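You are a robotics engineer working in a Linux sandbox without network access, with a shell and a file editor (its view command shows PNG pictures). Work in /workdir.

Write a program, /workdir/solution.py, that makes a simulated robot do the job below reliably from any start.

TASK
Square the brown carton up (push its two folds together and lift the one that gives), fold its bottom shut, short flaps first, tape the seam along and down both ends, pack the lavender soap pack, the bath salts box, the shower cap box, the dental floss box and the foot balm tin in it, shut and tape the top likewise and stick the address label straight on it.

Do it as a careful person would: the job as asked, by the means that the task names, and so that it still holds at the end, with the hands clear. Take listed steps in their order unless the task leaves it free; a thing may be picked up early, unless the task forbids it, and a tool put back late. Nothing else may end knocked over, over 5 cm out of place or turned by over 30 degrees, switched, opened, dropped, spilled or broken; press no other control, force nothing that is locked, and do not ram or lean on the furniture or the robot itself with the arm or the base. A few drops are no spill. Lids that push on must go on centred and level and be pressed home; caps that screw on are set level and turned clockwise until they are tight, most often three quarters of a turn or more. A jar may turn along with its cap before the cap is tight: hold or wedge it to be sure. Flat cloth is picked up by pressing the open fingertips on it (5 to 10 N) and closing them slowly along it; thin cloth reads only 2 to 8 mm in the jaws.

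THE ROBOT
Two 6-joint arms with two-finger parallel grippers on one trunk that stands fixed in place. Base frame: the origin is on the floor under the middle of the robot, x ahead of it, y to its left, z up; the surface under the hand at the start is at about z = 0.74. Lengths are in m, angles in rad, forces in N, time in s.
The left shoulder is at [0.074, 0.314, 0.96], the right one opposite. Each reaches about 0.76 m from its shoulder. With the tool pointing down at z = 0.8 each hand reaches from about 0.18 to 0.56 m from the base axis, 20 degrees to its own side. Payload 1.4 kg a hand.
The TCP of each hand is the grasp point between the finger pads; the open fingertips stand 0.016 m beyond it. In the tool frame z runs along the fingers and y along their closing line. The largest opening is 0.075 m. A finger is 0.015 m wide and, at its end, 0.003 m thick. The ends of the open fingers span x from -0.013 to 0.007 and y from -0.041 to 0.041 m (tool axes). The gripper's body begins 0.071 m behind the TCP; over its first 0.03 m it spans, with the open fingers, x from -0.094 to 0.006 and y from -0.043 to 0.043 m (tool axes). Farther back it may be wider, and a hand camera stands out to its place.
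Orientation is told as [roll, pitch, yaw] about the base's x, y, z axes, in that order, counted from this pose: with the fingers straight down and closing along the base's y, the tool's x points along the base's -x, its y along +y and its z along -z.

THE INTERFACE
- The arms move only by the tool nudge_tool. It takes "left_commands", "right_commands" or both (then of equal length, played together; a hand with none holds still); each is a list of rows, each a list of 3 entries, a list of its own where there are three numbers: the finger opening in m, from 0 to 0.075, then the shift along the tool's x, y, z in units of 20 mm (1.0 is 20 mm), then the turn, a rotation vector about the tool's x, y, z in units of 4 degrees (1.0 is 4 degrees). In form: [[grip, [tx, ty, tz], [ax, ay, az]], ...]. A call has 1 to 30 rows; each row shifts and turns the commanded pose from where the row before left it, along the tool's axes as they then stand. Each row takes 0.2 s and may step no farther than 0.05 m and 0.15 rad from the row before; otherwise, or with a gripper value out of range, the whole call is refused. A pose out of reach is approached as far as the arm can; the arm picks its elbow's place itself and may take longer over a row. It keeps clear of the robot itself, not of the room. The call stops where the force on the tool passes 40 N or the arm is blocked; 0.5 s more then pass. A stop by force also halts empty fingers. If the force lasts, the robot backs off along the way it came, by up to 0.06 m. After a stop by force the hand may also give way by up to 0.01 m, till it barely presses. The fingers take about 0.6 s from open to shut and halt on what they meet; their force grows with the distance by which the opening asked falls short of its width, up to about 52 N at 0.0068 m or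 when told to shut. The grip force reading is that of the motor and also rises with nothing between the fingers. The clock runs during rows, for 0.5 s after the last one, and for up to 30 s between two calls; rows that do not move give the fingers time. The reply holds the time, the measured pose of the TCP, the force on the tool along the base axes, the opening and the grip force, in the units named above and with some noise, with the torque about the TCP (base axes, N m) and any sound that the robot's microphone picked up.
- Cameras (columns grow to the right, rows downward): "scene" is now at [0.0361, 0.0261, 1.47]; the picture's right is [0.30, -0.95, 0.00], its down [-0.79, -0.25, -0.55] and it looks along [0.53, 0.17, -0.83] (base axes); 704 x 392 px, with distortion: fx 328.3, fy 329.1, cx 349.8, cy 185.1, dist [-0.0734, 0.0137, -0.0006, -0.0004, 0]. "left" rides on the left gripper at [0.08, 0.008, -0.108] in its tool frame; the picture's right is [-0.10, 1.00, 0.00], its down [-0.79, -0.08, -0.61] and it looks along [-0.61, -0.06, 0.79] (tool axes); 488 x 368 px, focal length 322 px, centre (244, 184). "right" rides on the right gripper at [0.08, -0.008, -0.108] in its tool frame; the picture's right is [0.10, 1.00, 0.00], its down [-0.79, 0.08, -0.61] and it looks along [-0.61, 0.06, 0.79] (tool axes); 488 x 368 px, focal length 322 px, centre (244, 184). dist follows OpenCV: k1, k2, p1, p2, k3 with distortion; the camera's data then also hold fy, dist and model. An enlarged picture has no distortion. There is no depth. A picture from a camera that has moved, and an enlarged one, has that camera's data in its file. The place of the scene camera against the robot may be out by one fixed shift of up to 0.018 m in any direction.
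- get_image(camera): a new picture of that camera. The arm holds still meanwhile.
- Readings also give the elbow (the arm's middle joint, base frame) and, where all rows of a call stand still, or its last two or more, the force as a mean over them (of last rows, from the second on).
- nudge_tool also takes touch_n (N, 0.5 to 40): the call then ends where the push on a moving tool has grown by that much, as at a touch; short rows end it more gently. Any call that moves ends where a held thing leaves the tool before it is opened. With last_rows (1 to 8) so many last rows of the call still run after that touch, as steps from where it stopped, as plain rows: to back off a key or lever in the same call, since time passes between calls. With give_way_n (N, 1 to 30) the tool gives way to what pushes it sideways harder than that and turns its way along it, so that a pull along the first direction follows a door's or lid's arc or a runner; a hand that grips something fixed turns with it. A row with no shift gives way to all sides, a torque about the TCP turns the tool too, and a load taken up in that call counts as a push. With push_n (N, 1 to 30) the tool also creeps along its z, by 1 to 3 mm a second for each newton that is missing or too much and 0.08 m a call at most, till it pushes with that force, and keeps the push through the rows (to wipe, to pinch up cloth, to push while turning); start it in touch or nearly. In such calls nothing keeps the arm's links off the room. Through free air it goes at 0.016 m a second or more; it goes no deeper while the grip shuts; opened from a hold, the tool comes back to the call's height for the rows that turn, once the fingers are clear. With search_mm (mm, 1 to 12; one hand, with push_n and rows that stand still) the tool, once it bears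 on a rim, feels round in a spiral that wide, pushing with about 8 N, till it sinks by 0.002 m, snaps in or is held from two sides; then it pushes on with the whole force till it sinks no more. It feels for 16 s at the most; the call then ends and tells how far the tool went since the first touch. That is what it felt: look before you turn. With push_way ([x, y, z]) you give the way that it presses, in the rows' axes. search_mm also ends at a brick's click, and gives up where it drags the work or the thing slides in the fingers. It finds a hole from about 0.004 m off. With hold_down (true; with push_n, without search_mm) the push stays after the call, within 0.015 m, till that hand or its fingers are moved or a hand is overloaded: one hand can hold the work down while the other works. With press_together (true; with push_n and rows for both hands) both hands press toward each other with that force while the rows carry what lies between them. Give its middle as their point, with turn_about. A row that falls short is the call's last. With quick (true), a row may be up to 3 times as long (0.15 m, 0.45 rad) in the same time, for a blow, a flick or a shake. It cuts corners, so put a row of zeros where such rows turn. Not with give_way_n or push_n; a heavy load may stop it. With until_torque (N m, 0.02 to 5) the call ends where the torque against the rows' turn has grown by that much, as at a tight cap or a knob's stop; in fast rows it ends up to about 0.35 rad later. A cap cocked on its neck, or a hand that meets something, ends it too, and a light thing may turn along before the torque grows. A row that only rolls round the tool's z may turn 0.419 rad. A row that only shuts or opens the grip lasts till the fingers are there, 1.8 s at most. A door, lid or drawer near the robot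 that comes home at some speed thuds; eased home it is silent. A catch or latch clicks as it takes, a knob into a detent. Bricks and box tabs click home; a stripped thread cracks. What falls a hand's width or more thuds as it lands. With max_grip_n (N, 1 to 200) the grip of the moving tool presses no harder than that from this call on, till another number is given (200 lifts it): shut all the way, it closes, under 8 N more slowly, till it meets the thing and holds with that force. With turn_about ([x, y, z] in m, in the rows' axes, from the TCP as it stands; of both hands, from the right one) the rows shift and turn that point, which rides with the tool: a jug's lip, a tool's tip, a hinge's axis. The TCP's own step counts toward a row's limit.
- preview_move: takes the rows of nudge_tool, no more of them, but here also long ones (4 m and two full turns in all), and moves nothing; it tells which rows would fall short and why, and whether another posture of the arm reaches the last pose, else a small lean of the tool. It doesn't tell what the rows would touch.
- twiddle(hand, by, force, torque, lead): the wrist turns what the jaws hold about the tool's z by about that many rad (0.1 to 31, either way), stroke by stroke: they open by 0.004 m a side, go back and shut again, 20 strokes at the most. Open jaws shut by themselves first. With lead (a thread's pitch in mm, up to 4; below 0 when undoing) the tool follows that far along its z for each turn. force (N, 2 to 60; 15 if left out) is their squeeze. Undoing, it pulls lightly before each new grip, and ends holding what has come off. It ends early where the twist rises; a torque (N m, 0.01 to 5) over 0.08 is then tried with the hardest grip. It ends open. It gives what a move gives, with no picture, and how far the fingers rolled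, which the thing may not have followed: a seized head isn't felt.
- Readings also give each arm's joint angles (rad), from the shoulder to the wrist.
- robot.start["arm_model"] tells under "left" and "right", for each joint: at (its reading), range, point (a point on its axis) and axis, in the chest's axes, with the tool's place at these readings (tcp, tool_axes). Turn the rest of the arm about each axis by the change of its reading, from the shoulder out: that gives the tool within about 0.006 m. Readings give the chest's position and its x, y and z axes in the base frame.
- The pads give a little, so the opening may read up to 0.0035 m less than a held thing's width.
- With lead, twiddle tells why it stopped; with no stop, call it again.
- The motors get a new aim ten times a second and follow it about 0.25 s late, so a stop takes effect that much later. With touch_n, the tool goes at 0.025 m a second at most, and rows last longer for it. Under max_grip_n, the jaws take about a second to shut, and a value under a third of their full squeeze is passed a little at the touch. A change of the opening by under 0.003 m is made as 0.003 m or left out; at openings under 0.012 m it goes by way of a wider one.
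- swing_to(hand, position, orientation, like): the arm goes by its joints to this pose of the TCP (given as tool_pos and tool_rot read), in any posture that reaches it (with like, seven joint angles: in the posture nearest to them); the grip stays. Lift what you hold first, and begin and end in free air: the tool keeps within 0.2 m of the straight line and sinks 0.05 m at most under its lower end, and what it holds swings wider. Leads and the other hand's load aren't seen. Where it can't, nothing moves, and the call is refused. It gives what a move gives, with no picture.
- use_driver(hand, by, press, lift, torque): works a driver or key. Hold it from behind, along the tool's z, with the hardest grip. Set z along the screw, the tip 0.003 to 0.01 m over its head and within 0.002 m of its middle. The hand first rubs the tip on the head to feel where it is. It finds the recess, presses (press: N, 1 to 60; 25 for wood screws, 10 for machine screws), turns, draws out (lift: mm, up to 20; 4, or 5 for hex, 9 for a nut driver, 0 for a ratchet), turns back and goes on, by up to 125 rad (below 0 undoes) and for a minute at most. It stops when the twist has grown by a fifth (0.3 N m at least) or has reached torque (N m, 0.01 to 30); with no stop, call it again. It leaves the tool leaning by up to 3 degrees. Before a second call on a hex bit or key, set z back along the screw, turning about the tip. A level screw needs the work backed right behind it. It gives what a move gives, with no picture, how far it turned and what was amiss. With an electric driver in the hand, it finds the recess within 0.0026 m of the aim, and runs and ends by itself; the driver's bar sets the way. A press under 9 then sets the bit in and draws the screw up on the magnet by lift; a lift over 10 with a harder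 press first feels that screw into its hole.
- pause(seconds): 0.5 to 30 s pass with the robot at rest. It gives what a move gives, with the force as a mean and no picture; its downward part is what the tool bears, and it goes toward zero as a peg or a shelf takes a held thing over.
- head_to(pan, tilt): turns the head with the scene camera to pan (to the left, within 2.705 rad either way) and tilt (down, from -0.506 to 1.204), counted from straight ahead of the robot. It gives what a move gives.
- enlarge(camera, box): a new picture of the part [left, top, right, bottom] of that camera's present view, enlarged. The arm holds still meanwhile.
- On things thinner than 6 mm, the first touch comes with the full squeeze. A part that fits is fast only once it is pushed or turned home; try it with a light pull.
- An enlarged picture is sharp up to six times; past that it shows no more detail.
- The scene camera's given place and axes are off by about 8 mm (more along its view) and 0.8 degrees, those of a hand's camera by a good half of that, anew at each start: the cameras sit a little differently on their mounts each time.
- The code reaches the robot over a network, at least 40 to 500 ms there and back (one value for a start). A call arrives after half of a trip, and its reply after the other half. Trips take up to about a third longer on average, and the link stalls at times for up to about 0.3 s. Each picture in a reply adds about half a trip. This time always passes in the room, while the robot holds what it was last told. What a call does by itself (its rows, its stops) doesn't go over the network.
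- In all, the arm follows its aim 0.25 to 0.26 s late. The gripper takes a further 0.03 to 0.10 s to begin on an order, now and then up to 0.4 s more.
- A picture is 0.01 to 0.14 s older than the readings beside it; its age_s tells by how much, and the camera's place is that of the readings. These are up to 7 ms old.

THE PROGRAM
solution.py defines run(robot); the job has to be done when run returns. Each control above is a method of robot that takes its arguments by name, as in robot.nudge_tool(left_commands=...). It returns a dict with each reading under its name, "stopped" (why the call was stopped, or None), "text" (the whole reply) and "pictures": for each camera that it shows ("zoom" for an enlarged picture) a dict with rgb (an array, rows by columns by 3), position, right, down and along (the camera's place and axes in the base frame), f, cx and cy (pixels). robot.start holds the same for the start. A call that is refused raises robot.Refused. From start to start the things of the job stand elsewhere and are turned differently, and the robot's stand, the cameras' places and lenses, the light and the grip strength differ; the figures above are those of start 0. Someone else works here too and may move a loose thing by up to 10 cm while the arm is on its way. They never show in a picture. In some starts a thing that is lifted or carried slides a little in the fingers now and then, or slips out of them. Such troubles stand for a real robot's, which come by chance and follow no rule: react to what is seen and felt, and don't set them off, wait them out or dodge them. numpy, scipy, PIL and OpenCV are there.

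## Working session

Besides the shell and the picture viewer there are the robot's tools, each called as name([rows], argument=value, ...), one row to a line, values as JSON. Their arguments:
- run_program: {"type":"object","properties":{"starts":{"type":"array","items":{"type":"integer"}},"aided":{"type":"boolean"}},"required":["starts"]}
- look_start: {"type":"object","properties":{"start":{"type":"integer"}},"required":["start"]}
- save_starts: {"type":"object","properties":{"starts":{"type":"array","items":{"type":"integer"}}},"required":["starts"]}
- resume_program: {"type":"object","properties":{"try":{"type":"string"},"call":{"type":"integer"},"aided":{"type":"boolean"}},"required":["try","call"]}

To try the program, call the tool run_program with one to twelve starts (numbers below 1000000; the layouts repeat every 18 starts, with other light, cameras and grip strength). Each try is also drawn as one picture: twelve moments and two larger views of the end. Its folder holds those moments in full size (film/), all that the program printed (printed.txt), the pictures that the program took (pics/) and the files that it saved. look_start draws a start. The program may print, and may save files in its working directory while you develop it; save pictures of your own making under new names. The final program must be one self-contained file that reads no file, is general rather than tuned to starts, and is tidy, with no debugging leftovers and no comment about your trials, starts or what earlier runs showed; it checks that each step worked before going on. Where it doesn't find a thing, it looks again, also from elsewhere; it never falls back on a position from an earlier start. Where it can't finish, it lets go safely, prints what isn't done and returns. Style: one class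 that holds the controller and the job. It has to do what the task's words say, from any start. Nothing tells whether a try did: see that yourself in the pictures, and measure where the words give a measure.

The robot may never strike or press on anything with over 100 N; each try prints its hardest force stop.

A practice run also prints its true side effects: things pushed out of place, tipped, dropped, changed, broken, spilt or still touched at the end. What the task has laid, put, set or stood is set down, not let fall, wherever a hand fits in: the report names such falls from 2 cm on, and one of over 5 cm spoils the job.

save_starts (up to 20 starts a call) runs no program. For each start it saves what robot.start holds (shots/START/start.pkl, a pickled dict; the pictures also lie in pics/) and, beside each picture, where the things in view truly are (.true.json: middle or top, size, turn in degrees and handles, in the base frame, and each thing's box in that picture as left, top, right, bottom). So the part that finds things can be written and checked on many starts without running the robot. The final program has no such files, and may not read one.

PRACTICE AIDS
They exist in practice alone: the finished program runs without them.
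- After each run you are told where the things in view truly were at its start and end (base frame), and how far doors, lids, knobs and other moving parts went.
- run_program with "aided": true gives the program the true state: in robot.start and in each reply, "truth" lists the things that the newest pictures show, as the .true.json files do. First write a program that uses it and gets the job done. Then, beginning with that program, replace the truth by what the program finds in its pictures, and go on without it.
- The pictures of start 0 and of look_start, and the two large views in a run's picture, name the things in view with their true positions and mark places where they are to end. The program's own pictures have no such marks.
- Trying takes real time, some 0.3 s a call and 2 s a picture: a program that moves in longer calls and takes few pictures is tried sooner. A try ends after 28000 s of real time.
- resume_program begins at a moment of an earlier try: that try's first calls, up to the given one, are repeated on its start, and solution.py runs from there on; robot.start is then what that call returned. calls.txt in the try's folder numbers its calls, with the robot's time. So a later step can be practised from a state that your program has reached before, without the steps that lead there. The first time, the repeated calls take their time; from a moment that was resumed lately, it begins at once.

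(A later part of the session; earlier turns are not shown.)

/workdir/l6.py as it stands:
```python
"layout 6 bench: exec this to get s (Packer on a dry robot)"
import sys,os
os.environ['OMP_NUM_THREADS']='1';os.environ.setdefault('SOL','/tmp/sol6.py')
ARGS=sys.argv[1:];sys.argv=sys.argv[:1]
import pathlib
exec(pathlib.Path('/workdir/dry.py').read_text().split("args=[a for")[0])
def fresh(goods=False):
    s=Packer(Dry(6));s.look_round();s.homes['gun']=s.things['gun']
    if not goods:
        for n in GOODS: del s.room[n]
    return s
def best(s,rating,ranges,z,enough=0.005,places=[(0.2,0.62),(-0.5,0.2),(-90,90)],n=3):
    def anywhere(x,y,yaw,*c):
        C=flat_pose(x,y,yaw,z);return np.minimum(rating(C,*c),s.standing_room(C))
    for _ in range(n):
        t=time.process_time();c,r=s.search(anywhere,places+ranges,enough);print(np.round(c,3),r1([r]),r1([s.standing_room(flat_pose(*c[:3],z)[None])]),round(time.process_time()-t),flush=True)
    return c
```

```bash
cd /workdir && cat src/b_motion.py
```

```text
class Packer:
    """Controls the two arms and does the packing job."""

    def __init__(self, robot):
        self.robot = robot
        self.mishaps = Trouble, robot.Refused, ValueError, LookupError, cv2.error
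        self.state = dict(robot.start)
        self.random = np.random.default_rng(0)
        self.room = {'robot': [PLATE, MAST], 'table': [block((-1, -2, 0), (2, 2, TABLE))]}
        self.table, self.overview, self.failures = None, None, 0
        self.rolling, self.sounds, self.bearing = None, [], 0
        self.things, self.homes, self.packed, self.sizes, self.weight = {}, {}, {}, dict(GOODS), 1.0
        self.carton, self.shear, self.flaps = None, FLAT, np.zeros((2, 4))
        self.stands, self.turnable = [], None
        self.opening = {hand: self.state[hand + '_grip_width'] for hand in HANDS}
        self.carried, self.held, self.load = (dict.fromkeys(HANDS) for _ in range(3))
        self.errors = {'scene': np.zeros(6), 'left': np.zeros(12), 'right': np.zeros(12)}
        self.mounts = {hand: inv(self.read_pose(hand)) @ camera_pose(self.state['pictures'][hand]) for hand in HANDS}
        self.trims = {hand: np.zeros(6) for hand in HANDS}
        self.aim, self.command, self.lead, self.astray = {}, {}, {}, set()
        for hand in HANDS:
            self.restart(hand)

    # ---------------------------------------------------------------- arm control

    def read_pose(self, hand):
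        axes = Rotation.from_euler('xyz', self.state[hand + '_tool_rot']).as_matrix() @ DOWN
        return pose(self.state[hand + '_tool_pos'], axes)

    def joint_error(self, hand):
        """How far the links truly stand from what the motors read: fixed offsets and the first joint's play."""
        return self.errors[hand][:6] + self.trims[hand] - vec(0.6 * self.lead[hand][0], 0, 0, 0, 0, 0)

    def trim(self, hand, errors):
        """Sets the further joint errors that hold in the present posture."""
        self.aim[hand], self.trims[hand] = self.aim[hand] + errors - self.trims[hand], errors

    def joints(self, hand):
        return inverse(hand, self.read_pose(hand))[0] + self.joint_error(hand)

    def tool(self, hand):
        return forward(hand, self.joints(hand))

    def tip(self, hand):
        return apply(self.tool(hand), Z * TIP)

    def aimed(self, hand):
        return forward(hand, self.aim[hand])

    def force(self, hand, point=Z * TIP):
        """The force on a point of the tool, from how far each joint is bent away from its command."""
        q = inverse(hand, self.read_pose(hand))[0]
        points, axes, tcp, R = chain(hand, q)
        bent = q - inverse(hand, self.command[hand])[0] + self.lead[hand] + bend_for(hand, q, self.load[hand])
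        levers = np.cross(axes, tcp + R @ point - points) / (STIFFNESS * FRICTION_LEAD)[:, None]
        return np.linalg.lstsq(levers, bent / FRICTION_LEAD, rcond=None)[0]

    def restart(self, hand):
        """Takes the measured pose as the commanded one, as the robot does after a stop."""
        self.command[hand], self.lead[hand] = self.read_pose(hand), np.zeros(6)
        self.aim[hand] = self.joints(hand)

    def synchronise(self, hand):
        """Tells the robot the commanded pose outright, since rows only add to it. The hand has to be in free air."""
        T = self.command[hand]
        angles = Rotation.from_matrix(T[:3, :3] @ DOWN).as_euler('xyz')
        self.state.update(self.robot.swing_to(hand=hand, position=place(T).tolist(), orientation=angles.tolist(),
                                              like=self.state[hand + '_joint angles']))
        self.astray.discard(hand)

    def catch_up(self, hand):
        """Goes on from where the arm truly stands, after the robot has cut rows short."""
        self.restart(hand)
        self.rows_for(hand, [(self.aim[hand], self.opening[hand], None)])
        with suppress(self.robot.Refused):
            self.synchronise(hand)

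    def rows_for(self, hand, steps):
        """Rows for steps of (joint angles, opening, force to push with), with friction and load fed forward."""
        rows = []
        for q, opening, push in steps:
            change = q - self.aim[hand]
            self.lead[hand] = np.clip(self.lead[hand] + 6 * change, -FRICTION_LEAD, FRICTION_LEAD)
            bend = bend_for(hand, q, push) + bend_for(hand, q, self.load[hand])
            motors = q - self.joint_error(hand) + self.lead[hand] + bend
            goal = forward(hand, np.clip(motors, Q_MIN + 0.01, Q_MAX - 0.01))
            parts = []
            for T in line(self.command[hand], goal, 0.049, 0.148):
                step = inv(self.command[hand]) @ T
                parts.append([float(np.clip(opening, 0, OPEN)), (step[:3, 3] / 0.02).tolist(),
                              (rotvec(step[:3, :3]) / (4 * DEG)).tolist()])
                self.command[hand] = T
            rows.append(parts)
            self.aim[hand], self.opening[hand] = q, opening
        return rows

    def play(self, steps, **options):
        """Plays joint steps for one hand or both together."""
        count = max(map(len, steps.values()))
        parts = {hand: self.rows_for(hand, s + s[-1:] * (count - len(s))) for hand, s in steps.items()}
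        self.dcheck()
        rows = {hand: [] for hand in steps}
        for k in range(count):
            longest = max(len(parts[hand][k]) for hand in steps)
            for hand in steps:
                part = parts[hand][k]
                rows[hand] += part + [[part[-1][0], [0, 0, 0], [0, 0, 0]]] * (longest - len(part))
        for first in range(0, max(map(len, rows.values())), 30):
            commands = {hand + '_commands': r[first:first + 30] for hand, r in rows.items()}
            self.state.update(self.robot.nudge_tool(**commands, **options))
            self.dwatch()
            self.astray.update(hand for hand in rows if f'{hand} hand out of reach' in self.state['text'])
            if self.state['stopped']:
                for hand in HANDS:
                    self.restart(hand)
                raise Trouble(f"the arm was stopped: {self.state['stopped']}")

    def steps(self, hand, poses, opening=None, push=None):
        q, margin = inverse(hand, np.array(poses))
        if margin.min() < -0.15:
            raise Trouble(f'the {hand} hand cannot reach that far')
        pushes = push if np.ndim(push) == 2 else [push] * len(q)
        return [(one, self.opening[hand] if opening is None else opening, push) for one, push in zip(q, pushes)]

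    def follow(self, hand, poses, opening=None, push=None, **options):
        self.play({hand: self.steps(hand, poses, opening, push)}, **options)

    def grip(self, hand, opening, **options):
        self.follow(hand, [self.aimed(hand)] * 2, opening, **options)

    def move(self, hand, goal, step=0.02, opening=None, push=None, **options):
        """Moves one hand in a straight line."""
        self.follow(hand, line(self.aimed(hand), goal, step), opening, push, **options)

    # ---------------------------------------------------------------- way finding

    def clearance(self, hand, q, ignore=(), opening=None, other=True, more=(), held=None):
        """Least distance of the arm at joint angles (..., 6) from the room, from more blocks and from the other arm."""
        shape = self.opening[hand] if opening is None else opening, self.held[hand] if held is None else held
        centres, radii = arm_balls(hand, q, *shape)
        centres, least = centres.astype(np.float32), np.full(centres.shape[:-2], 1.0)
        if 'tips' in ignore:
            centres, radii = np.delete(centres, FINGERTIPS, -2), np.delete(radii, FINGERTIPS)
        for name, blocks in {**self.room, 'more': more}.items():
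            first = 4 if name == 'robot' else 0
            for obstacle in () if name in ignore else blocks:
                least = np.minimum(least, (block_distance(obstacle, centres[..., first:, :]) - radii[first:]).min(-1))
        read = forward(hand, q - self.errors[hand][:6])
        for obstacle, guards in GUARDED:
            least = np.minimum(least, (block_distance(obstacle, apply(read, guards[:, :3])) - guards[:, 3]).min(-1))
        least = np.minimum(least, ball_gap(centres[..., 16:, :], radii[16:], centres[..., :10, :], radii[:10]) + 0.01)
        if other is not False:
            mate = OTHER[hand]
            other = self.aim[mate] if other is True else other
            truly = ball_gap(centres, radii, *arm_balls(mate, other, self.opening[mate], self.held[mate]))
            as_read = ball_gap(*arm_balls(hand, q - self.errors[hand][:6], shape[0]),
                               *arm_balls(mate, other - self.errors[mate][:6], self.opening[mate]))
            least = np.minimum(least, np.minimum(truly, as_read + 0.002) - 0.01)
        return least

    def rate(self, hand, ways, ignore=('tips',), push=None, **options):
        """How much room each of some ways (..., poses, 4, 4) leaves: to obstacles, and to joint limits (a tenth)."""
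        q, margin = inverse(hand, ways)
        room = np.minimum(margin / 10, self.clearance(hand, q, ignore, **options))
        if push is not None:
            q = q + bend_for(hand, q, push)
            limits = np.minimum(q - Q_MIN, Q_MAX - q).min(-1) / 10
            options.update(more=(), held=np.empty((0, 4)))
            room = np.minimum(np.minimum(room, limits), self.clearance(hand, q, set(self.room) - {'robot'}, **options))
        return room.min(-1)

    def free_space(self, points, ignore=()):
        """How far points (..., poses, n, 3) stay from the things on the table."""
        return np.min([block_distance(obstacle, points).min((-1, -2)) for name, blocks in self.room.items()
                       for obstacle in blocks if name != 'table' and name not in ignore], 0)

    def search(self, rating, ranges, enough=-np.inf):
        """The numbers within their ranges that rate best, and that rate. It tries anew while that is not enough.

        Clouds of random trials move toward their best members and shrink; the worse half is dropped now and then.
        """
        low, high = np.array(ranges, float).T
        best, best_rate = None, -np.inf

        def rated(trials):
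            nonlocal best, best_rate
            numbers = low + trials.reshape(-1, len(low)) * (high - low)
            rates = rating(*numbers.T[..., None])
            if rates.max() > best_rate:
                best, best_rate = numbers[rates.argmax()], rates.max()
            return rates.reshape(trials.shape[:-1])

        for _ in range(3):
            trials = self.random.random((3, 192, len(low)))
            middles = np.vstack(trials)[np.argsort(-np.concatenate([rated(part) for part in trials]))[:12], None]
            spreads = np.full(middles.shape, 0.18)
            for k in range(6 + len(low)):
                size = 192 // len(middles)
                trials = np.clip(middles + spreads * self.random.normal(size=(len(middles), size, len(low))), 0, 1)
                rates = rated(trials)
                elite = np.take_along_axis(trials, np.argsort(-rates)[:, :size // 5, None], 1)
                weights = np.log((size // 5 + 0.5) / np.arange(1, size // 5 + 1))[None]
                weights /= weights.sum()
                spreads = np.sqrt(0.6 * spreads ** 2 + 0.4 * weights @ (elite - middles) ** 2)
                middles = weights @ elite
                if (k + 1) % (2 + len(low) // 6) == 0:
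                    kept = np.argsort(-rates.max(1))[:max(len(middles) // 2, 1)]
                    middles, spreads = middles[kept], spreads[kept]
            if best_rate >= enough:
                break
        return best, best_rate

    def demand(self, rate, purpose):
        if rate < -0.006 - 0.001 * self.failures:
            raise Trouble(f'there is no room to {purpose}')

    def way_out(self, hand, q, ignore):
        """Joint angles that lead as directly as can be from a tight place to where there is room."""
        way = [q]
        while len(way) < 7 and (room := self.clearance(hand, way[-1], ignore)) < 0.03:
            trials = way[-1] + vec(0.015, 0.03, 0.045)[:, None, None] * unit(self.random.normal(size=(400, 6))) / SWEEPS
            within = np.minimum(trials - Q_MIN, Q_MAX - trials).min(-1) > 0.02
            gains = (self.clearance(hand, trials, ignore) - room) * within / vec(1, 2, 3)[:, None]
            best = gains.min(0).argmax()
            if gains[:, best].min() < 0.0008:
                break
            way.append(trials[-1, best])
        return way

    def plan(self, hand, start, goal, ignore=(), gap=0.025):
        """A way through joint space that keeps clear of everything (two trees grown toward each other)."""
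        ends = np.array([start, goal])
        end_gaps = np.minimum(self.clearance(hand, ends, ignore), gap) - 0.002

        def free(a, b):
            count = int(np.abs((b - a) * SWEEPS).max() / 0.02) + 2
            q = np.linspace(a, b, count)
            away = np.abs((q[:, None] - ends) * SWEEPS).max(-1)
            needed = np.minimum((end_gaps + 0.08 * away).min(-1), gap)
            return all((self.clearance(hand, q[i::3], ignore) >= needed[i::3]).all() for i in range(min(3, count)))

        if free(start, goal):
            return [start, goal]
        trees = [([start], [None]), ([goal], [None])]
        low = np.maximum(ends.min(0) - 0.9, Q_MIN + vec(.1, .1, .5, .1, .1, .1))
        high = np.minimum(ends.max(0) + 0.9, Q_MAX - 0.1)

        def nearest(tree, q):
            return int(np.linalg.norm((np.array(tree[0]) - q) * SWEEPS, axis=1).argmin())

        def branch(tree, i):
            return [] if i is None else branch(tree, tree[1][i]) + [tree[0][i]]

        for attempt in range(1500):
            tree, mate = trees[attempt % 2], trees[1 - attempt % 2]
            wish = self.random.uniform(low, high)
            i = nearest(tree, wish)
            reach = wish - tree[0][i]
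            new = tree[0][i] + reach * min(1, self.random.uniform(0.05, 0.4) / np.linalg.norm(reach * SWEEPS))
            if not free(tree[0][i], new):
                continue
            tree[0].append(new)
            tree[1].append(i)
            j = nearest(mate, new)
            if free(new, mate[0][j]):
                way = branch(tree, len(tree[0]) - 1) + branch(mate, j)[::-1]
                way = way[::-1] if attempt % 2 else way
                for _ in range(25):
                    if len(way) > 2:
                        a, b = sorted(self.random.choice(len(way) - 1, 2, replace=False))
                        p, q = (way[k] + (way[k + 1] - way[k]) * self.random.random() for k in (a, b))
                        if free(p, q):
                            way = way[:a + 1] + [p, q] + way[b + 1:]
                return way
        if gap < 0.005:
            raise Trouble(f'there is no free way for the {hand} arm')
        return self.plan(hand, start, goal, ignore, gap / 2)

    def travel(self, hand, goal, opening=None, ignore=(), pace=1.0):
        """Takes the hand to a pose through free air."""
        q, margin = inverse(hand, goal)
        if margin < -0.1:
            raise Trouble(f'the {hand} hand cannot reach that far')
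        q = np.clip(q, Q_MIN + 0.02 + self.errors[hand][:6].clip(0), Q_MAX - 0.02 + self.errors[hand][:6].clip(None, 0))
        opening = self.opening[hand] if opening is None else opening
        self.trim(hand, np.zeros(6))
        for _ in range(3):
            if hand in self.astray:
                self.catch_up(hand)
            self.opening[hand] = max(opening, self.opening[hand])
            self.room['carton'] = self.panels()
            try:
                out, back = self.way_out(hand, self.aim[hand], ignore), self.way_out(hand, q, ignore)
                way = out[:-1] + self.plan(hand, out[-1], back[-1], ignore) + back[-2::-1]
            finally:
                del self.room['carton']
            fine = np.vstack([np.linspace(a, b, 40) for a, b in zip(way, way[1:])])
            _, _, tcp, R = chain(hand, fine)
            rows = np.r_[0, np.cumsum(np.maximum(np.linalg.norm(np.diff(tcp, axis=0), axis=1) / 0.04,
                                                 np.linalg.norm(np.diff(R, axis=0), axis=(1, 2)) / 0.18))] / pace
            marks = rows[-1] - np.r_[np.linspace(rows[-1], 1, int(rows[-1]) + 1)[1:], 0.4, 0.1, 0]
            path = np.column_stack([np.interp(marks, rows, column) for column in fine.T])
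            self.play({hand: [(one, opening, None) for one in path]})
            miss = np.abs((self.joints(hand) - q) / FRICTION_LEAD).max()
            print('~', r1((self.joints(hand) - q) / FRICTION_LEAD, 1), end='') if miss > 2.5 else 0
            if miss < 9:
                if miss > 3.5 or hand in self.astray:
                    with suppress(self.robot.Refused):
                        self.synchronise(hand)
                    print('~~', r1((self.joints(hand) - q) / FRICTION_LEAD, 1), end='')
                return
            print('?desync', hand, r1(self.joints(hand) - q))
            self.astray.add(hand)
        raise Trouble(f'the {hand} arm does not follow its command')
```

```bash
cd /workdir && sed -n 505,575p src/a_head.py && grep -n "def arrange" -A45 src/e_move.py && grep -n "def arm_balls" -A22 src/a_head.py
```

```text
def way_in(carton, size, spot, shares, spin, lean, pitch, start_x, start_y, start_lean, flip):
    """The poses of one of the goods on its way from above the flaps (share 1) to its place (share 0)."""
    turn = spun(Z, spin) @ spun(X, lean + start_lean * shares) @ spun(Y, pitch) @ spun(Z, 180 * (flip > 0))
    lift = (np.abs(turn[..., 2, :2]) * size[:2] / 2).sum(-1) + 0.185 * shares
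    return floor_of(carton) @ moved(spot + start_x * shares, ROW + start_y * shares, lift) @ turn


# Address label: x along it, away from the end that sticks out of the feeder; how deep the fingers take that end.
LABEL, LABEL_DEPTH, FEEDER_TOP = vec(0.114, 0.076), 0.014, 0.075
FEEDER = [block((-0.034, -0.06, 0), (0.085, 0.06, FEEDER_TOP)), block((-0.057, -0.038, 0.07), (0, 0.038, FEEDER_TOP))]
# The hand's azimuth and side, the label's pitch as it is taken and as it is laid, and its turn on the carton.
LABELLING_RANGES = [(-80, 80), (-1, 1), (3, 30), (15, 50), (-1, 1)]


def label_place(carton, turn, azimuth):
    """Where the label goes: along the seam and mostly on the flap on the hand's side."""
    return seam_of(carton) @ spun(Z, 180 * (turn > 0)) @ moved(0, -0.028 * np.sign(azimuth), 0)


def label_grip(azimuth, side, pitch, back=0.0, height=0.0):
    """The tool at the label's free end, in the label's frame, with that end bent up by a pitch."""
    sine = np.sin(azimuth * DEG)
    tip = moved(-0.01 * np.abs(sine), -0.022 * sine, 0) @ leaning(azimuth, 90, 90 * np.sign(side)) @ moved(0.003, 0, 0)
    return moved(LABEL_DEPTH - LABEL[0] / 2 - back, 0, height) @ spun(Y, pitch) @ tip


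# The workplace, in a frame at the column's corner on the table: x into the niche, y along the column's face.
TABLE_FRONT, TABLE_LEFT, TABLE_RIGHT, TABLE_BACK = -0.325, 0.41, -0.81, 0.245
FURNITURE = [block((0, 0, -0.1), (0.7, TABLE_LEFT, 1.5)), block((-0.012, -0.012, 0.3), (0.7, TABLE_LEFT, 1.5)),
             block((-0.06, 0.28, 0.3), (0, 0.46, 1.5)),
             block((-1.5, -1.5, -1), (1, TABLE_RIGHT, 1.5)), block((TABLE_BACK, -1, 0), (0.7, -0.1, 0.35))]
# Its lines at table height (x + iy), with the table to their left: beyond them it is brighter (0) or warmer (1).
TABLE_LINES = [(0.01j, 0.4j, 16, 0), (0.3, 0.01, 12, 0), (TABLE_LEFT * 1j - 0.01, TABLE_LEFT * 1j - 0.31, 8, 1),
               (TABLE_FRONT + 0.4j, TABLE_FRONT - 0.8j, 16, 1), (TABLE_RIGHT * 1j - 0.3, TABLE_RIGHT * 1j + 0.4, 8, 1)]
# Where the flat carton goes if it has to be worked before the column, and where the goods are set aside for that.
BEFORE_COLUMN = flat_pose(-0.143, 0.075, -87, 0)
ASIDE = {'foot balm tin': (-0.118, 0.325), 'dental floss box': (-0.168, 0.375), 'lavender soap pack': (-0.265, 0.374),
         'bath salts box': (-0.2, 0.308), 'shower cap box': (-0.282, 0.303)}


def ring(x, y, z, radius, count=24):
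    angles = np.arange(count) * 2 * np.pi / count
    return vec(x + radius * np.cos(angles), y + radius * np.sin(angles), z)


def box_points(size):
    return corners_of([box_of(size)])


def hull_of(name, size):
    """Points of the hull of one of the goods that lies so as to have a size."""
    if name != 'foot balm tin':
        return box_points(size)
    tin = np.vstack([ring(0, 0, z * size.min(), size[0] / 2) for z in (-0.5, 0.5)])
    return (tin if size[0] == size[1] else tin[:, [0, 2, 1]]) + size[2] / 2 * Z


# How the things look: hue and its spread, saturations to try (brightnesses, for the label), points of their hull.
LOOKS = {'carton': (38, 14, (0.22, 0.3), box_points(vec(LENGTH + WIDTH + 0.002, 2 * (HINGE[0] + FLAP), 0.008))),
         'gun': (-148, 18, (0.3, 0.42), np.vstack([corners_of([block((-.151, -.028, .017), (-.025, -.008, .045))]),
                                                    ring(0.036, 0.008, 0.052, 0.036)])),
         'handle': (-148, 18, (0.3, 0.42), corners_of([block((-0.063, -0.01, 0.017), (0.063, 0.01, 0.045))])),
         'label': (0, 180, (1.25, 1.6, 2.1, 2.7), box_points(vec(*LABEL, 0)) + FEEDER_TOP * Z),
         'lavender soap pack': (-87, 30, (0.2, 0.3), None),
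         'shower cap box': (-23, 26, (0.2, 0.3), None),
         'foot balm tin': (22, 15, (0.5, 0.75), None),
         'dental floss box': (124, 28, (0.2, 0.3), None),
         'bath salts box': (176, 19, (0.25, 0.4), None)}
SHAPES = {'gun': GUN_BLOCKS, 'label': FEEDER}
THINGS = [*SHAPES, *GOODS]
33:    def arrange(self, rating, ranges, enough, period=180):
34-        """The best numbers for a step, as rating(carton, *numbers) judges. Where need be, the carton is moved first."""
35-        for attempt in range(5):
36-            choice, rate = self.search(lambda *choice: rating(self.carton, *choice), ranges, enough)
37-            print('!here', np.round(choice, 3), r1([rate]))
38-            if rate >= enough or self.is_shut() and not self.packed:
39-                self.demand(rate, 'work on the carton')
40-                return choice
41-            spot, better = self.best_place(rating, ranges, enough, period)
42-            if rate >= max(better - 0.001 - 0.002 * attempt, enough - 0.012):
43-                return choice
44-            if self.is_shut():
45-                self.slide(spot, period, 2 * HINGE[0] + CARD, (0.095, 0.055))
46-                self.look_over()
47-            else:
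48-                self.drag(*spot, period)
49-        raise Trouble('there is no place on the table where the arms can work on the carton')
50-
51-    def flap_hold(self, wall, along, side, skew):
52-        return flap_frame(self.shear, wall, self.flaps[UPPER, wall]) @ flap_grip(along, GRIP_DEPTH, side, skew)
53-
54-    def glance(self, hand):
55-        """Lines a hand up with the carton by a picture of its own. The correction lasts till the hand travels on."""
56-        picture, spread = self.hand_picture(hand), np.r_[POSTURE_ERRORS, np.where(self.flaps[UPPER] < 75, 2, 0.01)]
57-
58-        def flaps(x):
59-            return self.flaps + [x[6:], [0] * 4]
60-
61-        def camera(picture, x):
62-            return self.camera_of(picture, {hand: self.errors[hand] + np.r_[x[:6], np.zeros(6)]})
63-
64-        first = np.r_[self.rough_errors([picture], POSTURE_ERRORS), np.zeros(4)]
65-        x, (share,) = self.fit_outline([picture], lambda x: placed(self.carton, carton_panels(self.shear, flaps(x))),
66-                                       np.zeros(10), spread, (14, 10, 6, 4, 3), camera, first)
67-        print('!glance', hand, r1((apply(forward(hand, self.aim[hand] + x[:6]), Z * .04) - apply(self.aimed(hand), Z * .04)) @ self.aimed(hand)[:3, :3]), r1(x[6:], 1), r1([np.linalg.norm(x / spread) / 10, share], 100))
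68-        if share < 0.4:
69-            self.confirm()
70-            return
71-        self.flaps = flaps(x)
72-        self.read_flaps({**picture, 'pose': camera(picture, x)}, 12)
73-        self.trim(hand, self.trims[hand] + x[:6])
74-
75-    def flap_opening(self):
76-        """How wide the fingers open to take a long flap. Two that are bent in leave little room between them."""
77-        return 0.04 if self.flaps[UPPER, ::2].sum() < 70 else 0.024
78-
204:def arm_balls(hand, q, opening, extra=None):
205-    """Centres (..., n, 3) and radii of the balls that fill an arm and what it holds."""
206-    points, axes, tcp, R = chain(hand, q)
207-    shoulder, elbow, knuckle, wrist = (points[..., i, :] for i in range(1, 5))
208-    along = unit(knuckle - elbow)
209-    above = np.cos(FOREARM_BEND) * np.cross(along, axes[..., 2, :]) + np.sin(FOREARM_BEND) * along
210-    root, ahead = elbow + 0.06 * above, axes[..., 4, :] * SIDE[hand]
211-    balls = [(shoulder + (elbow - shoulder) * t, .045) for t in (.3, .55, .8, 1)]
212-    balls += [(elbow + (knuckle - elbow) * t + 0.01 * above, r) for t, r in ((.22, .052), (.44, .044))]
213-    balls += [(root + (knuckle - root) * t, r)
214-              for t, r in ((.1, .048), (.3, .043), (.5, .04), (.7, .037), (.85, .037), (1, .042))]
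215-    balls += [(wrist + .062 * ahead, .042), (wrist + .05 * ahead + .04 * unit(knuckle - wrist), .04),
216-              (wrist, .036), (wrist + .03 * ahead, .036)]
217-    local = np.vstack([hand_balls(opening)] + ([] if extra is None else [extra]))
218-    centres = tcp[..., None, :] + local[:, :3] @ np.swapaxes(R, -1, -2)
219-    return (np.concatenate([np.stack([c for c, _ in balls], -2), centres], -2),
220-            np.r_[[r for _, r in balls], local[:, 3]])
221-
222-
223-def ball_gap(centres, radii, others, sizes):
224-    a, b = centres.astype(np.float32), np.swapaxes(others, -1, -2).astype(np.float32)
225-    gaps = a @ (-2 * b)
226-    gaps += np.einsum('...i,...i', a, a)[..., None]
```

```bash
cd /workdir && cat src/c_vision.py && cat src/w_job.py
```

```text
    # ---------------------------------------------------------------- pictures

    def camera_of(self, picture, errors=None):
        """Where a picture's camera truly was, given the errors of the joints and of the mounts."""
        errors, hand = self.errors if errors is None else errors, picture['hand']
        if hand is None:
            T = picture['given']
            return pose(T[:3, 3] + errors['scene'][:3], from_rotvec(errors['scene'][3:]) @ T[:3, :3])
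        joints, shift, turn = np.split(errors[hand], (6, 9), -1)
        return forward(hand, picture['joints'] + joints) @ picture['given'] @ pose(shift, from_rotvec(turn))

    def prepare(self, raw, hand):
        picture = {key: raw[key] for key in ('f', 'cx', 'cy')}
        rgb = balanced(raw['rgb'])
        picture.update(rgb=rgb, hand=hand, given=camera_pose(raw), card=card_map(rgb), warm=rgb[..., 0] - rgb[..., 2])
        if hand:
            picture['joints'] = self.joints(hand) - self.errors[hand][:6]
            picture['given'] = inv(self.read_pose(hand)) @ picture['given']
        picture['pose'] = self.camera_of(picture)
        clear = np.pad(np.ones(np.array(rgb.shape[:2]) - 2, np.float32), 1)
        for arm in HANDS:
            centres, radii = arm_balls(arm, self.joints(arm), self.state[arm + '_grip_width'], self.held[arm])
            seen = apply(inv(picture['pose']), centres)
            margin = np.where(seen[:, 2] < 0.2, 0.008 - 0.9 * radii, 0.005) if arm == hand else 0.009
            sizes = (radii + margin) * np.linalg.norm(seen, axis=1) / seen[:, 2] ** 2
            rims = picture['f'] * sizes[:, None, None] * ring(0, 0, 0, 1, 12)[:, :2]
            discs = project(picture, centres)[:, None] + rims
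            for group in LIMBS[5 * (arm == hand):] + [[i] for i in range(LIMBS[-1][-1] + 1, len(radii))]:
                group = [i for i in group if seen[i, 2] > max(radii[i], 0.45 * np.linalg.norm(seen[i]))]
                if group:
                    hull = cv2.convexHull(np.clip(discs[group].reshape(-1, 2), -9999, 9999).astype(np.int32))
                    cv2.fillConvexPoly(clear, hull, 0)
        picture['clear'] = clear
        return picture if hand else hide_plate(picture)

    def hand_picture(self, hand):
        self.state.update(self.robot.get_image(camera=hand))
        return self.prepare(self.state['pictures'][hand], hand)

    def turn_head(self, pan):
        self.state.update(self.robot.head_to(pan=float(pan), tilt=1.0))
        raw = self.robot.get_image(camera='scene')['pictures']['scene']
        self.overview = self.prepare(raw, None)

    def scene_picture(self, point=None, radius=0.25):
        """An undistorted picture of the scene camera: all of it, or what lies round a point."""
        size = vec(*self.overview['rgb'].shape[1::-1])
        middle, half = size / 2, size / 2
        if point is not None:
            distance = np.linalg.norm(point - self.overview['pose'][:3, 3])
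            half = np.minimum(self.overview['f'] * radius / distance * vec(1.3, 1), half)
            middle = np.clip(project(self.overview, point), half, size - half)
        box = [int(v) for v in np.r_[middle - half, middle + half]]
        self.state.update(self.robot.enlarge(camera='scene', box=box))
        return self.prepare(self.state['pictures']['zoom'], None)

    def fit_outline(self, pictures, model, x, spread, reaches, cameras=None, first=None):
        """Fits x so that the outline of the blocks model(x) lies on the edges of card in the pictures.

        spread is the expected error of x; first may be a better x to begin with.
        Gives x and, for each picture, the share of the outline that was found.
        """
        guess, spread = np.array(x, float), np.array(spread, float)
        scaled, shares = ((guess if first is None else first) - guess) / spread, [0] * len(pictures)

        def views(x):
            return [{**p, 'pose': cameras(p, x)} for p in pictures] if cameras else pictures

        for reach in reaches:
            x = guess + scaled * spread
            blocks, found = model(x), []
            for k, picture in enumerate(views(x)):
                numbers, points, normals, pixels = outline(picture, blocks)
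                offsets, good = find_edges(picture, pixels, normals, reach)
                visible = sample(picture['clear'], pixels[:, None] + normals[:, None] * vec(-4, 4)[:, None]).min(1)
                shares[k] = (good & (np.abs(offsets) < 2)).sum() / max((visible > 0.99).sum(), 20)
                found.append([a[good] for a in (numbers, points, normals, pixels + normals * offsets[:, None])])
            width = max(1.0, reach / 4)

            def residuals(scaled):
                x = guess + scaled * spread
                frames, parts = np.array([T for T, _ in model(x)]), [scaled]
                for picture, (numbers, points, normals, targets) in zip(views(x), found):
                    world = np.einsum('nij,nj->ni', frames[numbers, :3, :3], points) + frames[numbers, :3, 3]
                    miss = ((project(picture, world) - targets) * normals).sum(1) / width
                    parts.append(0.4 * np.sign(miss) * np.sqrt(np.log1p(miss ** 2)))
                return np.concatenate(parts)

            scaled = least_squares(residuals, scaled, max_nfev=8, diff_step=None).x
        return guess + scaled * spread, shares

    def survey(self, pictures, shift=(0.01, 0.01, 0), turn=(0, 0, 4), shear=0, flaps=0, reaches=(20, 12, 6, 3, 3)):
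        """Corrects the carton's place, turn (base axes), shear and flaps, each known to within the given spread.

        Gives for each picture the share of the carton's outline that it shows.
        """
        spread = np.r_[shift, turn, shear, (np.zeros((2, 4)) + flaps).ravel()]
        free, known = spread > 0, np.r_[np.zeros(6), self.shear, self.flaps.ravel()]

        def state(x):
            full = known.copy()
            full[free] = x
            frame = pose(place(self.carton) + full[:3], from_rotvec(full[3:6] * DEG) @ self.carton[:3, :3])
            return frame, full[6], full[7:].reshape(2, 4)

        def model(x):
            frame, *shape = state(x)
            return placed(frame, carton_panels(*shape))

        x, shares = self.fit_outline(pictures, model, known[free], spread[free], reaches)
        self.carton, self.shear, self.flaps = state(x)
        print('!survey', r1(place(self.carton)), r1([yaw_of(self.carton), self.shear], 1), r1(self.flaps, 1), r1(shares, 100),'front',r1(place(self.carton@wall_frame(self.shear,0)@moved(0,-CARD/2,0))))
        return shares

    def read_flaps(self, picture, leeway=180):
        """Corrects the upper flaps' angles by the flutes in their free edges. Tells which flaps show them."""
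        light, shown = np.where(picture['clear'] > 0, np.log(picture['rgb'].mean(2) + 8), np.nan), np.zeros(4, bool)
        brown = cv2.dilate(picture['card'], np.ones((5, 5)))
        for wall, expected in enumerate(self.flaps[UPPER]):
            trials, half = np.arange(-70, (70, 100)[wall % 2]), (LENGTH, WIDTH)[wall % 2] / 2 - 0.012
            points = apply(self.carton @ flap_frame(self.shear, wall, trials),
                           vec(np.arange(-half, half, 0.001), 0, FLAP))
            edge, card = (sample(image, project(picture, points), np.nan) for image in (light, brown))
            ripple = np.abs(edge[:, :-8] + edge[:, 8:] - 2 * edge[:, 4:-4]) * card[:, 4:-4]
            away = np.abs(trials - expected)
            ripple = np.nanmedian(np.pad(ripple, ((0, 0), (0, 15))), 1) * (away < leeway) / (1 + away / 200)
            shown[wall] = ripple.max() > 0.36
            self.flaps[UPPER, wall] = trials[ripple.argmax()] if shown[wall] else expected
            print('!ripple' * (wall == 0), f'{trials[ripple.argmax()]}({ripple.max() * 100:.0f})', end='\n' * (wall == 3))
        return shown

    def confirm(self):
        """Makes sure that the carton is still where it is thought to be. Gives the picture."""
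        before, picture = self.carton, self.scene_picture(place(self.carton), 0.24)
        if self.survey([picture], (0.006, 0.006, 0), (0, 0, 3))[0] < 0.55:
            self.carton = before
            raise Trouble('the carton has been moved')
        return picture

    # ---------------------------------------------------------------- calibration

    def looking(self, hand, point, azimuth, tilt, spin, distance):
        """The tool pose from which the hand's camera sees a point above the fingers, looking in a given way."""
        camera = pose(point) @ leaning(azimuth, tilt, spin) @ moved(0, 0, TIP - distance) @ spun(X, -14)
        return camera @ inv(self.mounts[hand])

    def viewpoints(self, hand, point, count, tilt=50):
        """Well spread joint angles from which the hand's camera sees a point above the fingers."""
        draw = self.random.uniform((-130, 0, 0, 0.34), (130, tilt, 360, 0.44), (600, 4)).T
        q, margin = inverse(hand, self.looking(hand, point, *draw))
        q = q[margin > 0.15]
        q = q[self.clearance(hand, q, more=self.panels()) > 0.05]
        chosen = [self.aim[hand]]
        while len(chosen) <= min(count, len(q)):
            chosen.append(q[np.linalg.norm((q[:, None] - chosen) * vec(2, 2, 2, 1, 1, 0.6), axis=2).min(1).argmax()])
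        return sorted(chosen[1:], key=lambda one: one[5])

    def rough_errors(self, pictures, spread):
        """The further joint errors with which the carton's outline best bounds the card in a hand's pictures."""
        hand, panels, views = pictures[0]['hand'], self.panels(), []
        for picture in pictures:
            numbers, points, normals, _ = outline(picture, panels, 0.008)
            points = np.reshape([apply(panels[number][0], point) for number, point in zip(numbers, points)], (-1, 3))
            views.append((picture, np.where(picture['clear'] > 0, picture['card'], np.nan), points, normals))

        def rating(*errors):
            errors, total = np.hstack(errors), 0
            for picture, card, points, normals in views:
                camera = self.camera_of(picture, {hand: self.errors[hand] + np.pad(errors, ((0, 0), (0, 6)))})
                pixels = project({**picture, 'pose': camera}, points)
                steps = [sample(card, pixels - gap * normals, np.nan) - sample(card, pixels + gap * normals, np.nan)
                         for gap in (3, 8, 20)]
                total += np.nansum(steps, (0, 2)) / (np.isfinite(steps).sum((0, 2)) + 30)
            return total - 0.015 * ((errors / spread) ** 2).sum(1)

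        return self.search(rating, np.outer(spread, (-3, 3)))[0]

    def calibrate(self):
        """Finds the errors of joints and cameras from pictures of the flat carton. Tells whether these agree."""
        middle, panels, points = place(self.carton), carton_panels(FLAT), carton_points(self.carton, FLAT)
        pictures = [self.scene_picture(middle, 0.24)]
        for hand in HANDS:
            views = self.viewpoints(hand, points[points[:, 0] > 0.22].mean(0), 6)
            if len(views) < 3:
                raise Trouble(f'the {hand} hand has no view of the carton')
            for q in views:
                self.travel(hand, forward(hand, q))
                pictures.append(hide_plate(self.hand_picture(hand)))
            self.park(hand)
        pictures.append(self.scene_picture(middle, 0.24))

        def errors(x):
            return {'scene': x[3:9], 'left': x[9:21], 'right': x[21:33]}

        def model(x):
            return placed(lying(*x[:3]), panels)

        guess = np.r_[middle[:2], yaw_of(self.carton), np.zeros(30)]
        first = np.concatenate([guess[:3], self.errors['scene']] + [
            self.errors[hand] + np.r_[self.rough_errors([p for p in pictures if p['hand'] == hand], ARM_ERRORS[:6]),
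                                      np.zeros(6)]
            for hand in HANDS])
        x, shares = self.fit_outline(pictures, model, guess, np.r_[0.03, 0.03, 3, [0.008] * 6, ARM_ERRORS, ARM_ERRORS],
                                     (24, 16, 10, 6, 4, 3), lambda p, x: self.camera_of(p, errors(x)), first)
        print('!cal', r1(shares, 100), r1(x[:2]), round(x[2], 1), r1(x[3:]))
        for hand in HANDS:
            self.aim[hand] = self.aim[hand] + errors(x)[hand][:6] - self.errors[hand][:6]
        self.carton, self.errors = lying(*x[:3]), errors(x)
        self.overview['pose'] = self.camera_of(self.overview)
        agreeing = [picture['hand'] for picture, share in zip(pictures, shares) if share > 0.6]
        return agreeing.count(None) == 2 and min(map(agreeing.count, HANDS)) >= 3

    def park(self, *hands):
        for hand in hands:
            rest = moved(0.25, 0.42 * SIDE[hand], 1.0) @ leaning(25 * SIDE[hand], 5)
            if np.linalg.norm(place(self.aimed(hand)) - place(rest)) > 0.02:
                self.travel(hand, rest)
                self.synchronise(hand)

    def look_over(self, flaps=4, shear=3):
        """Takes both arms out of the view and finds the standing carton anew: near where it was, else anywhere.

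        Its flaps and its shear may have changed by about so many degrees, and shut flaps may have sprung open.
        """
        def survey(spread):
            return self.survey([picture], (0.012, 0.012, 0), (0, 0, 5), shear, spread * (self.flaps < 75) * [[1], [0]],
                               (30, 20, 12, 6, 3, 3))[0]

        self.park(*HANDS)
        before, foot, shut = (self.carton, self.shear, self.flaps), flat_pose(*self.carton[:2, 3], 0), self.is_shut()
        shape = apply(inv(foot), corners_of(self.panels()))
        for attempt in range(3):
            picture = self.scene_picture(place(self.carton), 0.24 + 0.06 * attempt)
            T = self.locate('carton', picture, shape) if attempt else foot
            if T is not None:
                self.carton = flat_pose(*T[:2, 3], wrap(yaw_of(T), 180)) @ inv(foot) @ self.carton
                survey(flaps)
                shown = self.read_flaps(picture)
                if shut and (attempt == 2 or shown[::2].any()):
                    self.flaps[UPPER, ::2] = 55
                share = survey(np.where(shown, 1.5, flaps))
                self.read_flaps(picture)
                self.rep('seen',0)
                if share > 0.7:
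                    return
            print('?look again', self.misfit)
            self.carton, self.shear, self.flaps = before
        raise Trouble('the carton does not stand as it should')

    # ---------------------------------------------------------------- the job

    def let_go(self):
        """Sets down what the hands carry, opens them and takes them clear."""
        taken = [carried[0] for carried in self.carried.values() if carried]
        for hand in HANDS:
            with suppress(*self.mishaps):
                if self.carried[hand] and self.holding(hand):
                    self.lay(hand, self.things[self.carried[hand][0]])
                self.release(hand, min(self.state[hand + '_grip_width'] + 0.022, OPEN))
                if self.clearance(hand, self.aim[hand], more=self.panels()) < 0.02:
                    ways = [self.aimed(hand) @ moved(0, 0, -0.05), raised(self.aimed(hand), 0.05)]
                    self.move(hand, max(ways, key=lambda T: min(inverse(hand, T)[1], 0)), 0.012)
                self.park(hand)
        if self.shear != FLAT:
            with suppress(*self.mishaps):
                self.look_over(10, 4)
        for name in taken:
            with suppress(*self.mishaps):
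                if name not in GOODS or not self.lies_in_carton(name):
                    self.find(name)

    def shutting(self, end, peak):
        return [(f'folding the short flaps of the {end}', self.fold_short_flaps, peak),
                (f'folding the front flap of the {end}', self.crease, FRONT),
                (f'folding the back flap of the {end}', self.crease, BACK), (f'taping the {end}', self.tape)]

    def work(self):
        """Does the steps in their order. A step that goes wrong is tried again."""
        steps = [('finding the things', self.look_round), ('making room', self.make_room),
                 ('laying the tape gun ready', self.lay_gun_ready),
                 ('squaring the carton up', self.square_up), *self.shutting('bottom', 150),
                 ('turning the carton over', self.turn_over),
                 *((f'packing the {name}', self.pack, name) for row in ROWS for name in row),
                 *self.shutting('top', 138),
                 ('laying the label on', self.stick_label), ('pressing the label', self.press_label),
                 ('putting the tape gun back', lambda: self.move_gun(self.homes['gun']))]
        for number, (name, step, *arguments) in enumerate(steps):
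            if self.dstep(number, name): continue
            for self.failures in range(7):
                try:
                    step(*arguments)
                    break
                except self.mishaps as trouble:
                    reason = trouble
                    self.dtrouble(trouble)
                    self.let_go()
            else:
                print(f'Not done, because {reason}:', ', '.join(name for name, *_ in steps[number:]))
                return
        print('The carton is packed, taped and labelled.')
```

```bash
cd /workdir && cat lg.sh; cat l7.py; cat mk6.sh; grep -n "laying the label" runs/143*114*/printed.txt; awk '/laying the label/{f=1} f' runs/143_start114/printed.txt | cut -c1-220 | head -60; ls runs/143_start114 | head -50
```

```text
#!/bin/bash
# lg.sh RUN[_startN] [from-step [to-step]] : log
f=$(ls -d /workdir/runs/$1* | head -1)/log.txt; sed -n "/^# ${2:-1} /,/^# ${3:-99} /p" $f | sed 's/0, 0, 0, 0\]/]/; s/ front \[.*//; s/, /,/g; s/  */ /g' | grep -v '^$' | grep -v "${X:-^flap\|^seen}" | cut -c1-${W:-200}
exec(open('/workdir/l6.py').read())
def state(run,tag):
    s=Packer(Dry(6));d=pickle.load(open(f'/workdir/runs/{run}/{tag}.pkl','rb'));s.__dict__.update(d);return s
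cd /workdir; cat src/[a-w]_*.py src/x_dev.py e.py > /tmp/sol6.py
calls.txt
film
film.png
log.txt
pics
printed.txt
s1.pkl
s10.pkl
s11.pkl
s12.pkl
s13.pkl
s14.pkl
s15.pkl
s16.pkl
s17.pkl
s18.pkl
s19.pkl
s2.pkl
s20.pkl
s3.pkl
s4.pkl
s5.pkl
s6.pkl
s7.pkl
s8.pkl
s9.pkl
solution.py
```

```bash
cd /workdir && cat src/x_dev.py | head -150; grep -n "self.held\[" src/*.py
```

```text
    # dev helpers
    def truth(s,name):
        for t in s.state.get('truth',[]):
            if t['name']==name: return t
    def dfound(s,name,p):
        t=s.truth({'carton':'brown carton','gun':'blue tape gun','label':'address label'}.get(name,name));F=s.things[name];e=''
        if t:
            G=flat_pose(*t['centre'][:2],t['yaw']);G=G@moved(.075,0,0) if name=='carton' else G@spun(Z,90) if name=='label' else G
            e=r1(place(F)[:2]-place(G)[:2])+[round(wrap(yaw_of(F)-yaw_of(G),180 if name in GOODS else 360))]
        print('found',name.split()[0],(p['hand'] or 's')[0],r1(F[:2,3])+[round(yaw_of(F))],e,round(s.misfit*1e3))
    def dstep(s,n,name):
        if n<getattr(s,'dfirst',0): return True
        if n>LAST: raise Stop()
        s.dfirst=n;s.dn=0
        if n: s.dsave('s%d'%n)
        print('\n#',n,name,'t=%d'%s.state['clock'],'cpu=%d'%time.process_time())
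    def dtrouble(s,t):
        import traceback
        print('? step',s.dfirst,'' if isinstance(t,Trouble) else type(t).__name__,str(t)[:150],*[f'{f.name}:{f.lineno}' for f in traceback.extract_tb(t.__traceback__)[1:]][:4]);s.dn+=1
        if s.overview is not None: s.scene_picture()
        if s.dn>=TRIES: raise Stop()
    def angles(s):
        out=[]
        for t in s.state.get('truth',[]):
            if 'now' in t and abs(t['now'])>=3 and abs(t['now']-90)>=3 and 'back wall' not in t['name']: out.append(''.join(w[0] for w in t['name'].split()[2:]).upper()+'=%g'%t['now'])
            if t['name']=='brown carton': out.append(f"C{r1(t['centre'])}y{t['yaw']:g}t{t['tilt']}".replace(' ',''))
        return ' '.join(sorted(out))
    def dsave(s,tag):
        d={k:v for k,v in s.__dict__.items() if k not in('robot','state','mishaps')}
        d['overview']={k:(v if k in('f','cx','cy','pose','given','hand') else np.zeros((392,704,0))) for k,v in d['overview'].items()}
        s.state.update(s.robot.pause(seconds=.5));d['_clock']=s.state['clock']
        pickle.dump(d,open(tag+'.pkl','wb'))
    def dcheck(s):
        (c,r),(d,t)=[arm_balls(h,inverse(h,s.command[h])[0],s.opening[h]) for h in HANDS]
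        g=ball_gap(c,r,d,t)
        m=min(inverse(h,s.command[h])[1] for h in HANDS)
        p=min((block_distance(o,a[4:])-b[4:]).min() for o in s.room['robot'] for a,b in((c,r),(d,t)))
        f=sys._getframe()
        while f.f_back and f.f_code.co_name in('dcheck','play','move','follow'):f=f.f_back
        if g<.012 or m<.012 or p<.008: print('!cmdgap',r1([g,m,p]),f.f_code.co_name,f.f_lineno)
    def dwatch(s):
        W=s.__dict__.setdefault('dw',{});f=sys._getframe(2);names=[]
        while f and f.f_code.co_name not in('work','go','run'):
            if f.f_code.co_name not in('play','move','follow','<lambda>'): names.append(f'{f.f_code.co_name}:{f.f_lineno}')
            f=f.f_back
        who=' '.join(names[:3]);[print('?said',l[:110],who) for l in s.state['text'].split('\n') if l and not l.startswith(('clock','left_','right_','left joints','right joints','chest','head pan','heard','truth','(','stops so far')) and not s.state['stopped']];mine=[c[0] for c in s.carried.values() if c]
        for t in s.state.get('truth',[]):
            n=t['name']
            if 'centre' not in t or 'now' in t or 'inside' in n or 'plug' in n: continue
            v=np.r_[np.array(t['centre'])*1e3,t.get('yaw',0),t.get('tilt',0)];d=v-W.setdefault(n,v);d[3]=wrap(d[3])
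            if np.abs(d).max()>3:
                W[n]=v
                busy=any(w.split(':')[0] in('tip_over','carry','drag','slide_flat','square_up') for w in names[:2]) and not who.startswith('travel')
                if any(m in n for m in mine) or busy and ('carton' in n or n in s.packed): continue
                print('MOVED',n,r1(d,1),who)
    def dheld(s,name):
        t,c=s.truth(name),s.truth('brown carton')
        if t and c:
            mine=s.tool('left')@inv(s.carried['left'][1])@moved(0,0,s.sizes[name][2]/2);front=s.carton@wall_frame(90.,0)@moved(0,-CARD/2,0)
            print('!held err',r1((np.array(t['centre'])-c['centre']-place(mine)+place(front))@floor_of(s.carton)[:3,:3]))
    def dload(s):
        import base64
        s.load=dict.fromkeys(HANDS);s.astray=set();s.mishaps=Trouble,s.robot.Refused,ValueError,LookupError,cv2.error;s.stands=[];s.bearing=0;s.sizes=dict(GOODS);s.trims={h:np.zeros(6) for h in HANDS};s.__dict__.update(pickle.loads(base64.b64decode(STATE)))
        if 'gun_home' in s.__dict__: s.homes={'gun':s.gun_home}
    def rollrep(s,S):
        L=s.tool('right')@inv(TAPING);g,c=s.truth('blue tape gun'),s.truth('brown carton');e=[]
        if g and c and g.get('handles'):
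            a,b=unit(L[:3,:3]@vec(-.093,-.0174,0)),unit(np.array(g['handles'][0])-g['centre']);R=from_rotvec(np.cross(a,b))@L[:3,:3]
            P=np.array(g['centre'])+R@(ROLLER-vec(0,0,.029));C=s.carton.copy();C=pose(R=spun(Z,wrap(c['yaw']-yaw_of(C),180))[:3,:3]@C[:3,:3])
            C[:3,3]=np.array(c['centre'])-place(C@wall_frame(90.,0)@moved(0,-CARD/2,0));St=C@inv(s.carton)@S
            e=['T',*r1(apply(inv(St),P)),'a',*r1((St[:3,:3].T@R[:,2])[[0,2]]/DEG,1),'g',*r1(np.cross(a,b)@L[:3,:3]/DEG,1)[1:]]
        print('[',*r1(s.roller(S)),'t',*r1(s.rolling[7:]),*e,s.state.get('text','').partition('heard:')[2].split('\n')[0],end=']')
    def rep(s,t,w=.22,P=None,C=None):
        C=s.carton if C is None else C
        if w: s.scene_picture(place(C) if P is None else P,w)
        print(t,*[f"{h[0]}{r1(apply(inv(C),s.tip(h)))}F{r1(s.force(h)@C[:3,:3],1)}w{s.state[h+'_grip_width']*1e3:.1f}".replace(' ','') for h in HANDS],s.angles(),s.state['stopped'][:60] if s.state.get('stopped') else '')

import pickle,json,time,sys,builtins
LOG=[]
def print(*a,end='\n',**k):
    t=' '.join(map(str,a))+end;LOG.append(t)
    if QUIET<2 or t.lstrip()[:1] in '?NT': builtins.print(t,end='')
QUIET=0
LAST,TRIES=99,4
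class Stop(Exception): pass
def go(robot):
    s=resume(robot) if 'STATE' in globals() else Packer(robot)
    try: s.work()
    except Stop: pass
    finally: open('log.txt','w').write(''.join(LOG))
    return s
np.set_printoptions(precision=4,suppress=True,linewidth=170)
def r1(a,k=1e3): return [int(round(float(x)*k)) for x in np.ravel(a)]
def resume(robot):
    s=Packer.__new__(Packer);s.robot=robot;s.state=dict(robot.start);s.random=np.random.default_rng(0);s.dload();return s
src/b_motion.py:139:        shape = self.opening[hand] if opening is None else opening, self.held[hand] if held is None else held
src/b_motion.py:155:            truly = ball_gap(centres, radii, *arm_balls(mate, other, self.opening[mate], self.held[mate]))
src/c_vision.py:22:            centres, radii = arm_balls(arm, self.joints(arm), self.state[arm + '_grip_width'], self.held[arm])
src/f_tape.py:16:        self.held[hand] = balls_of(grasp, self.sizes.get(name))
src/f_tape.py:32:        self.carried[hand] = self.held[hand] = self.load[hand] = None
```

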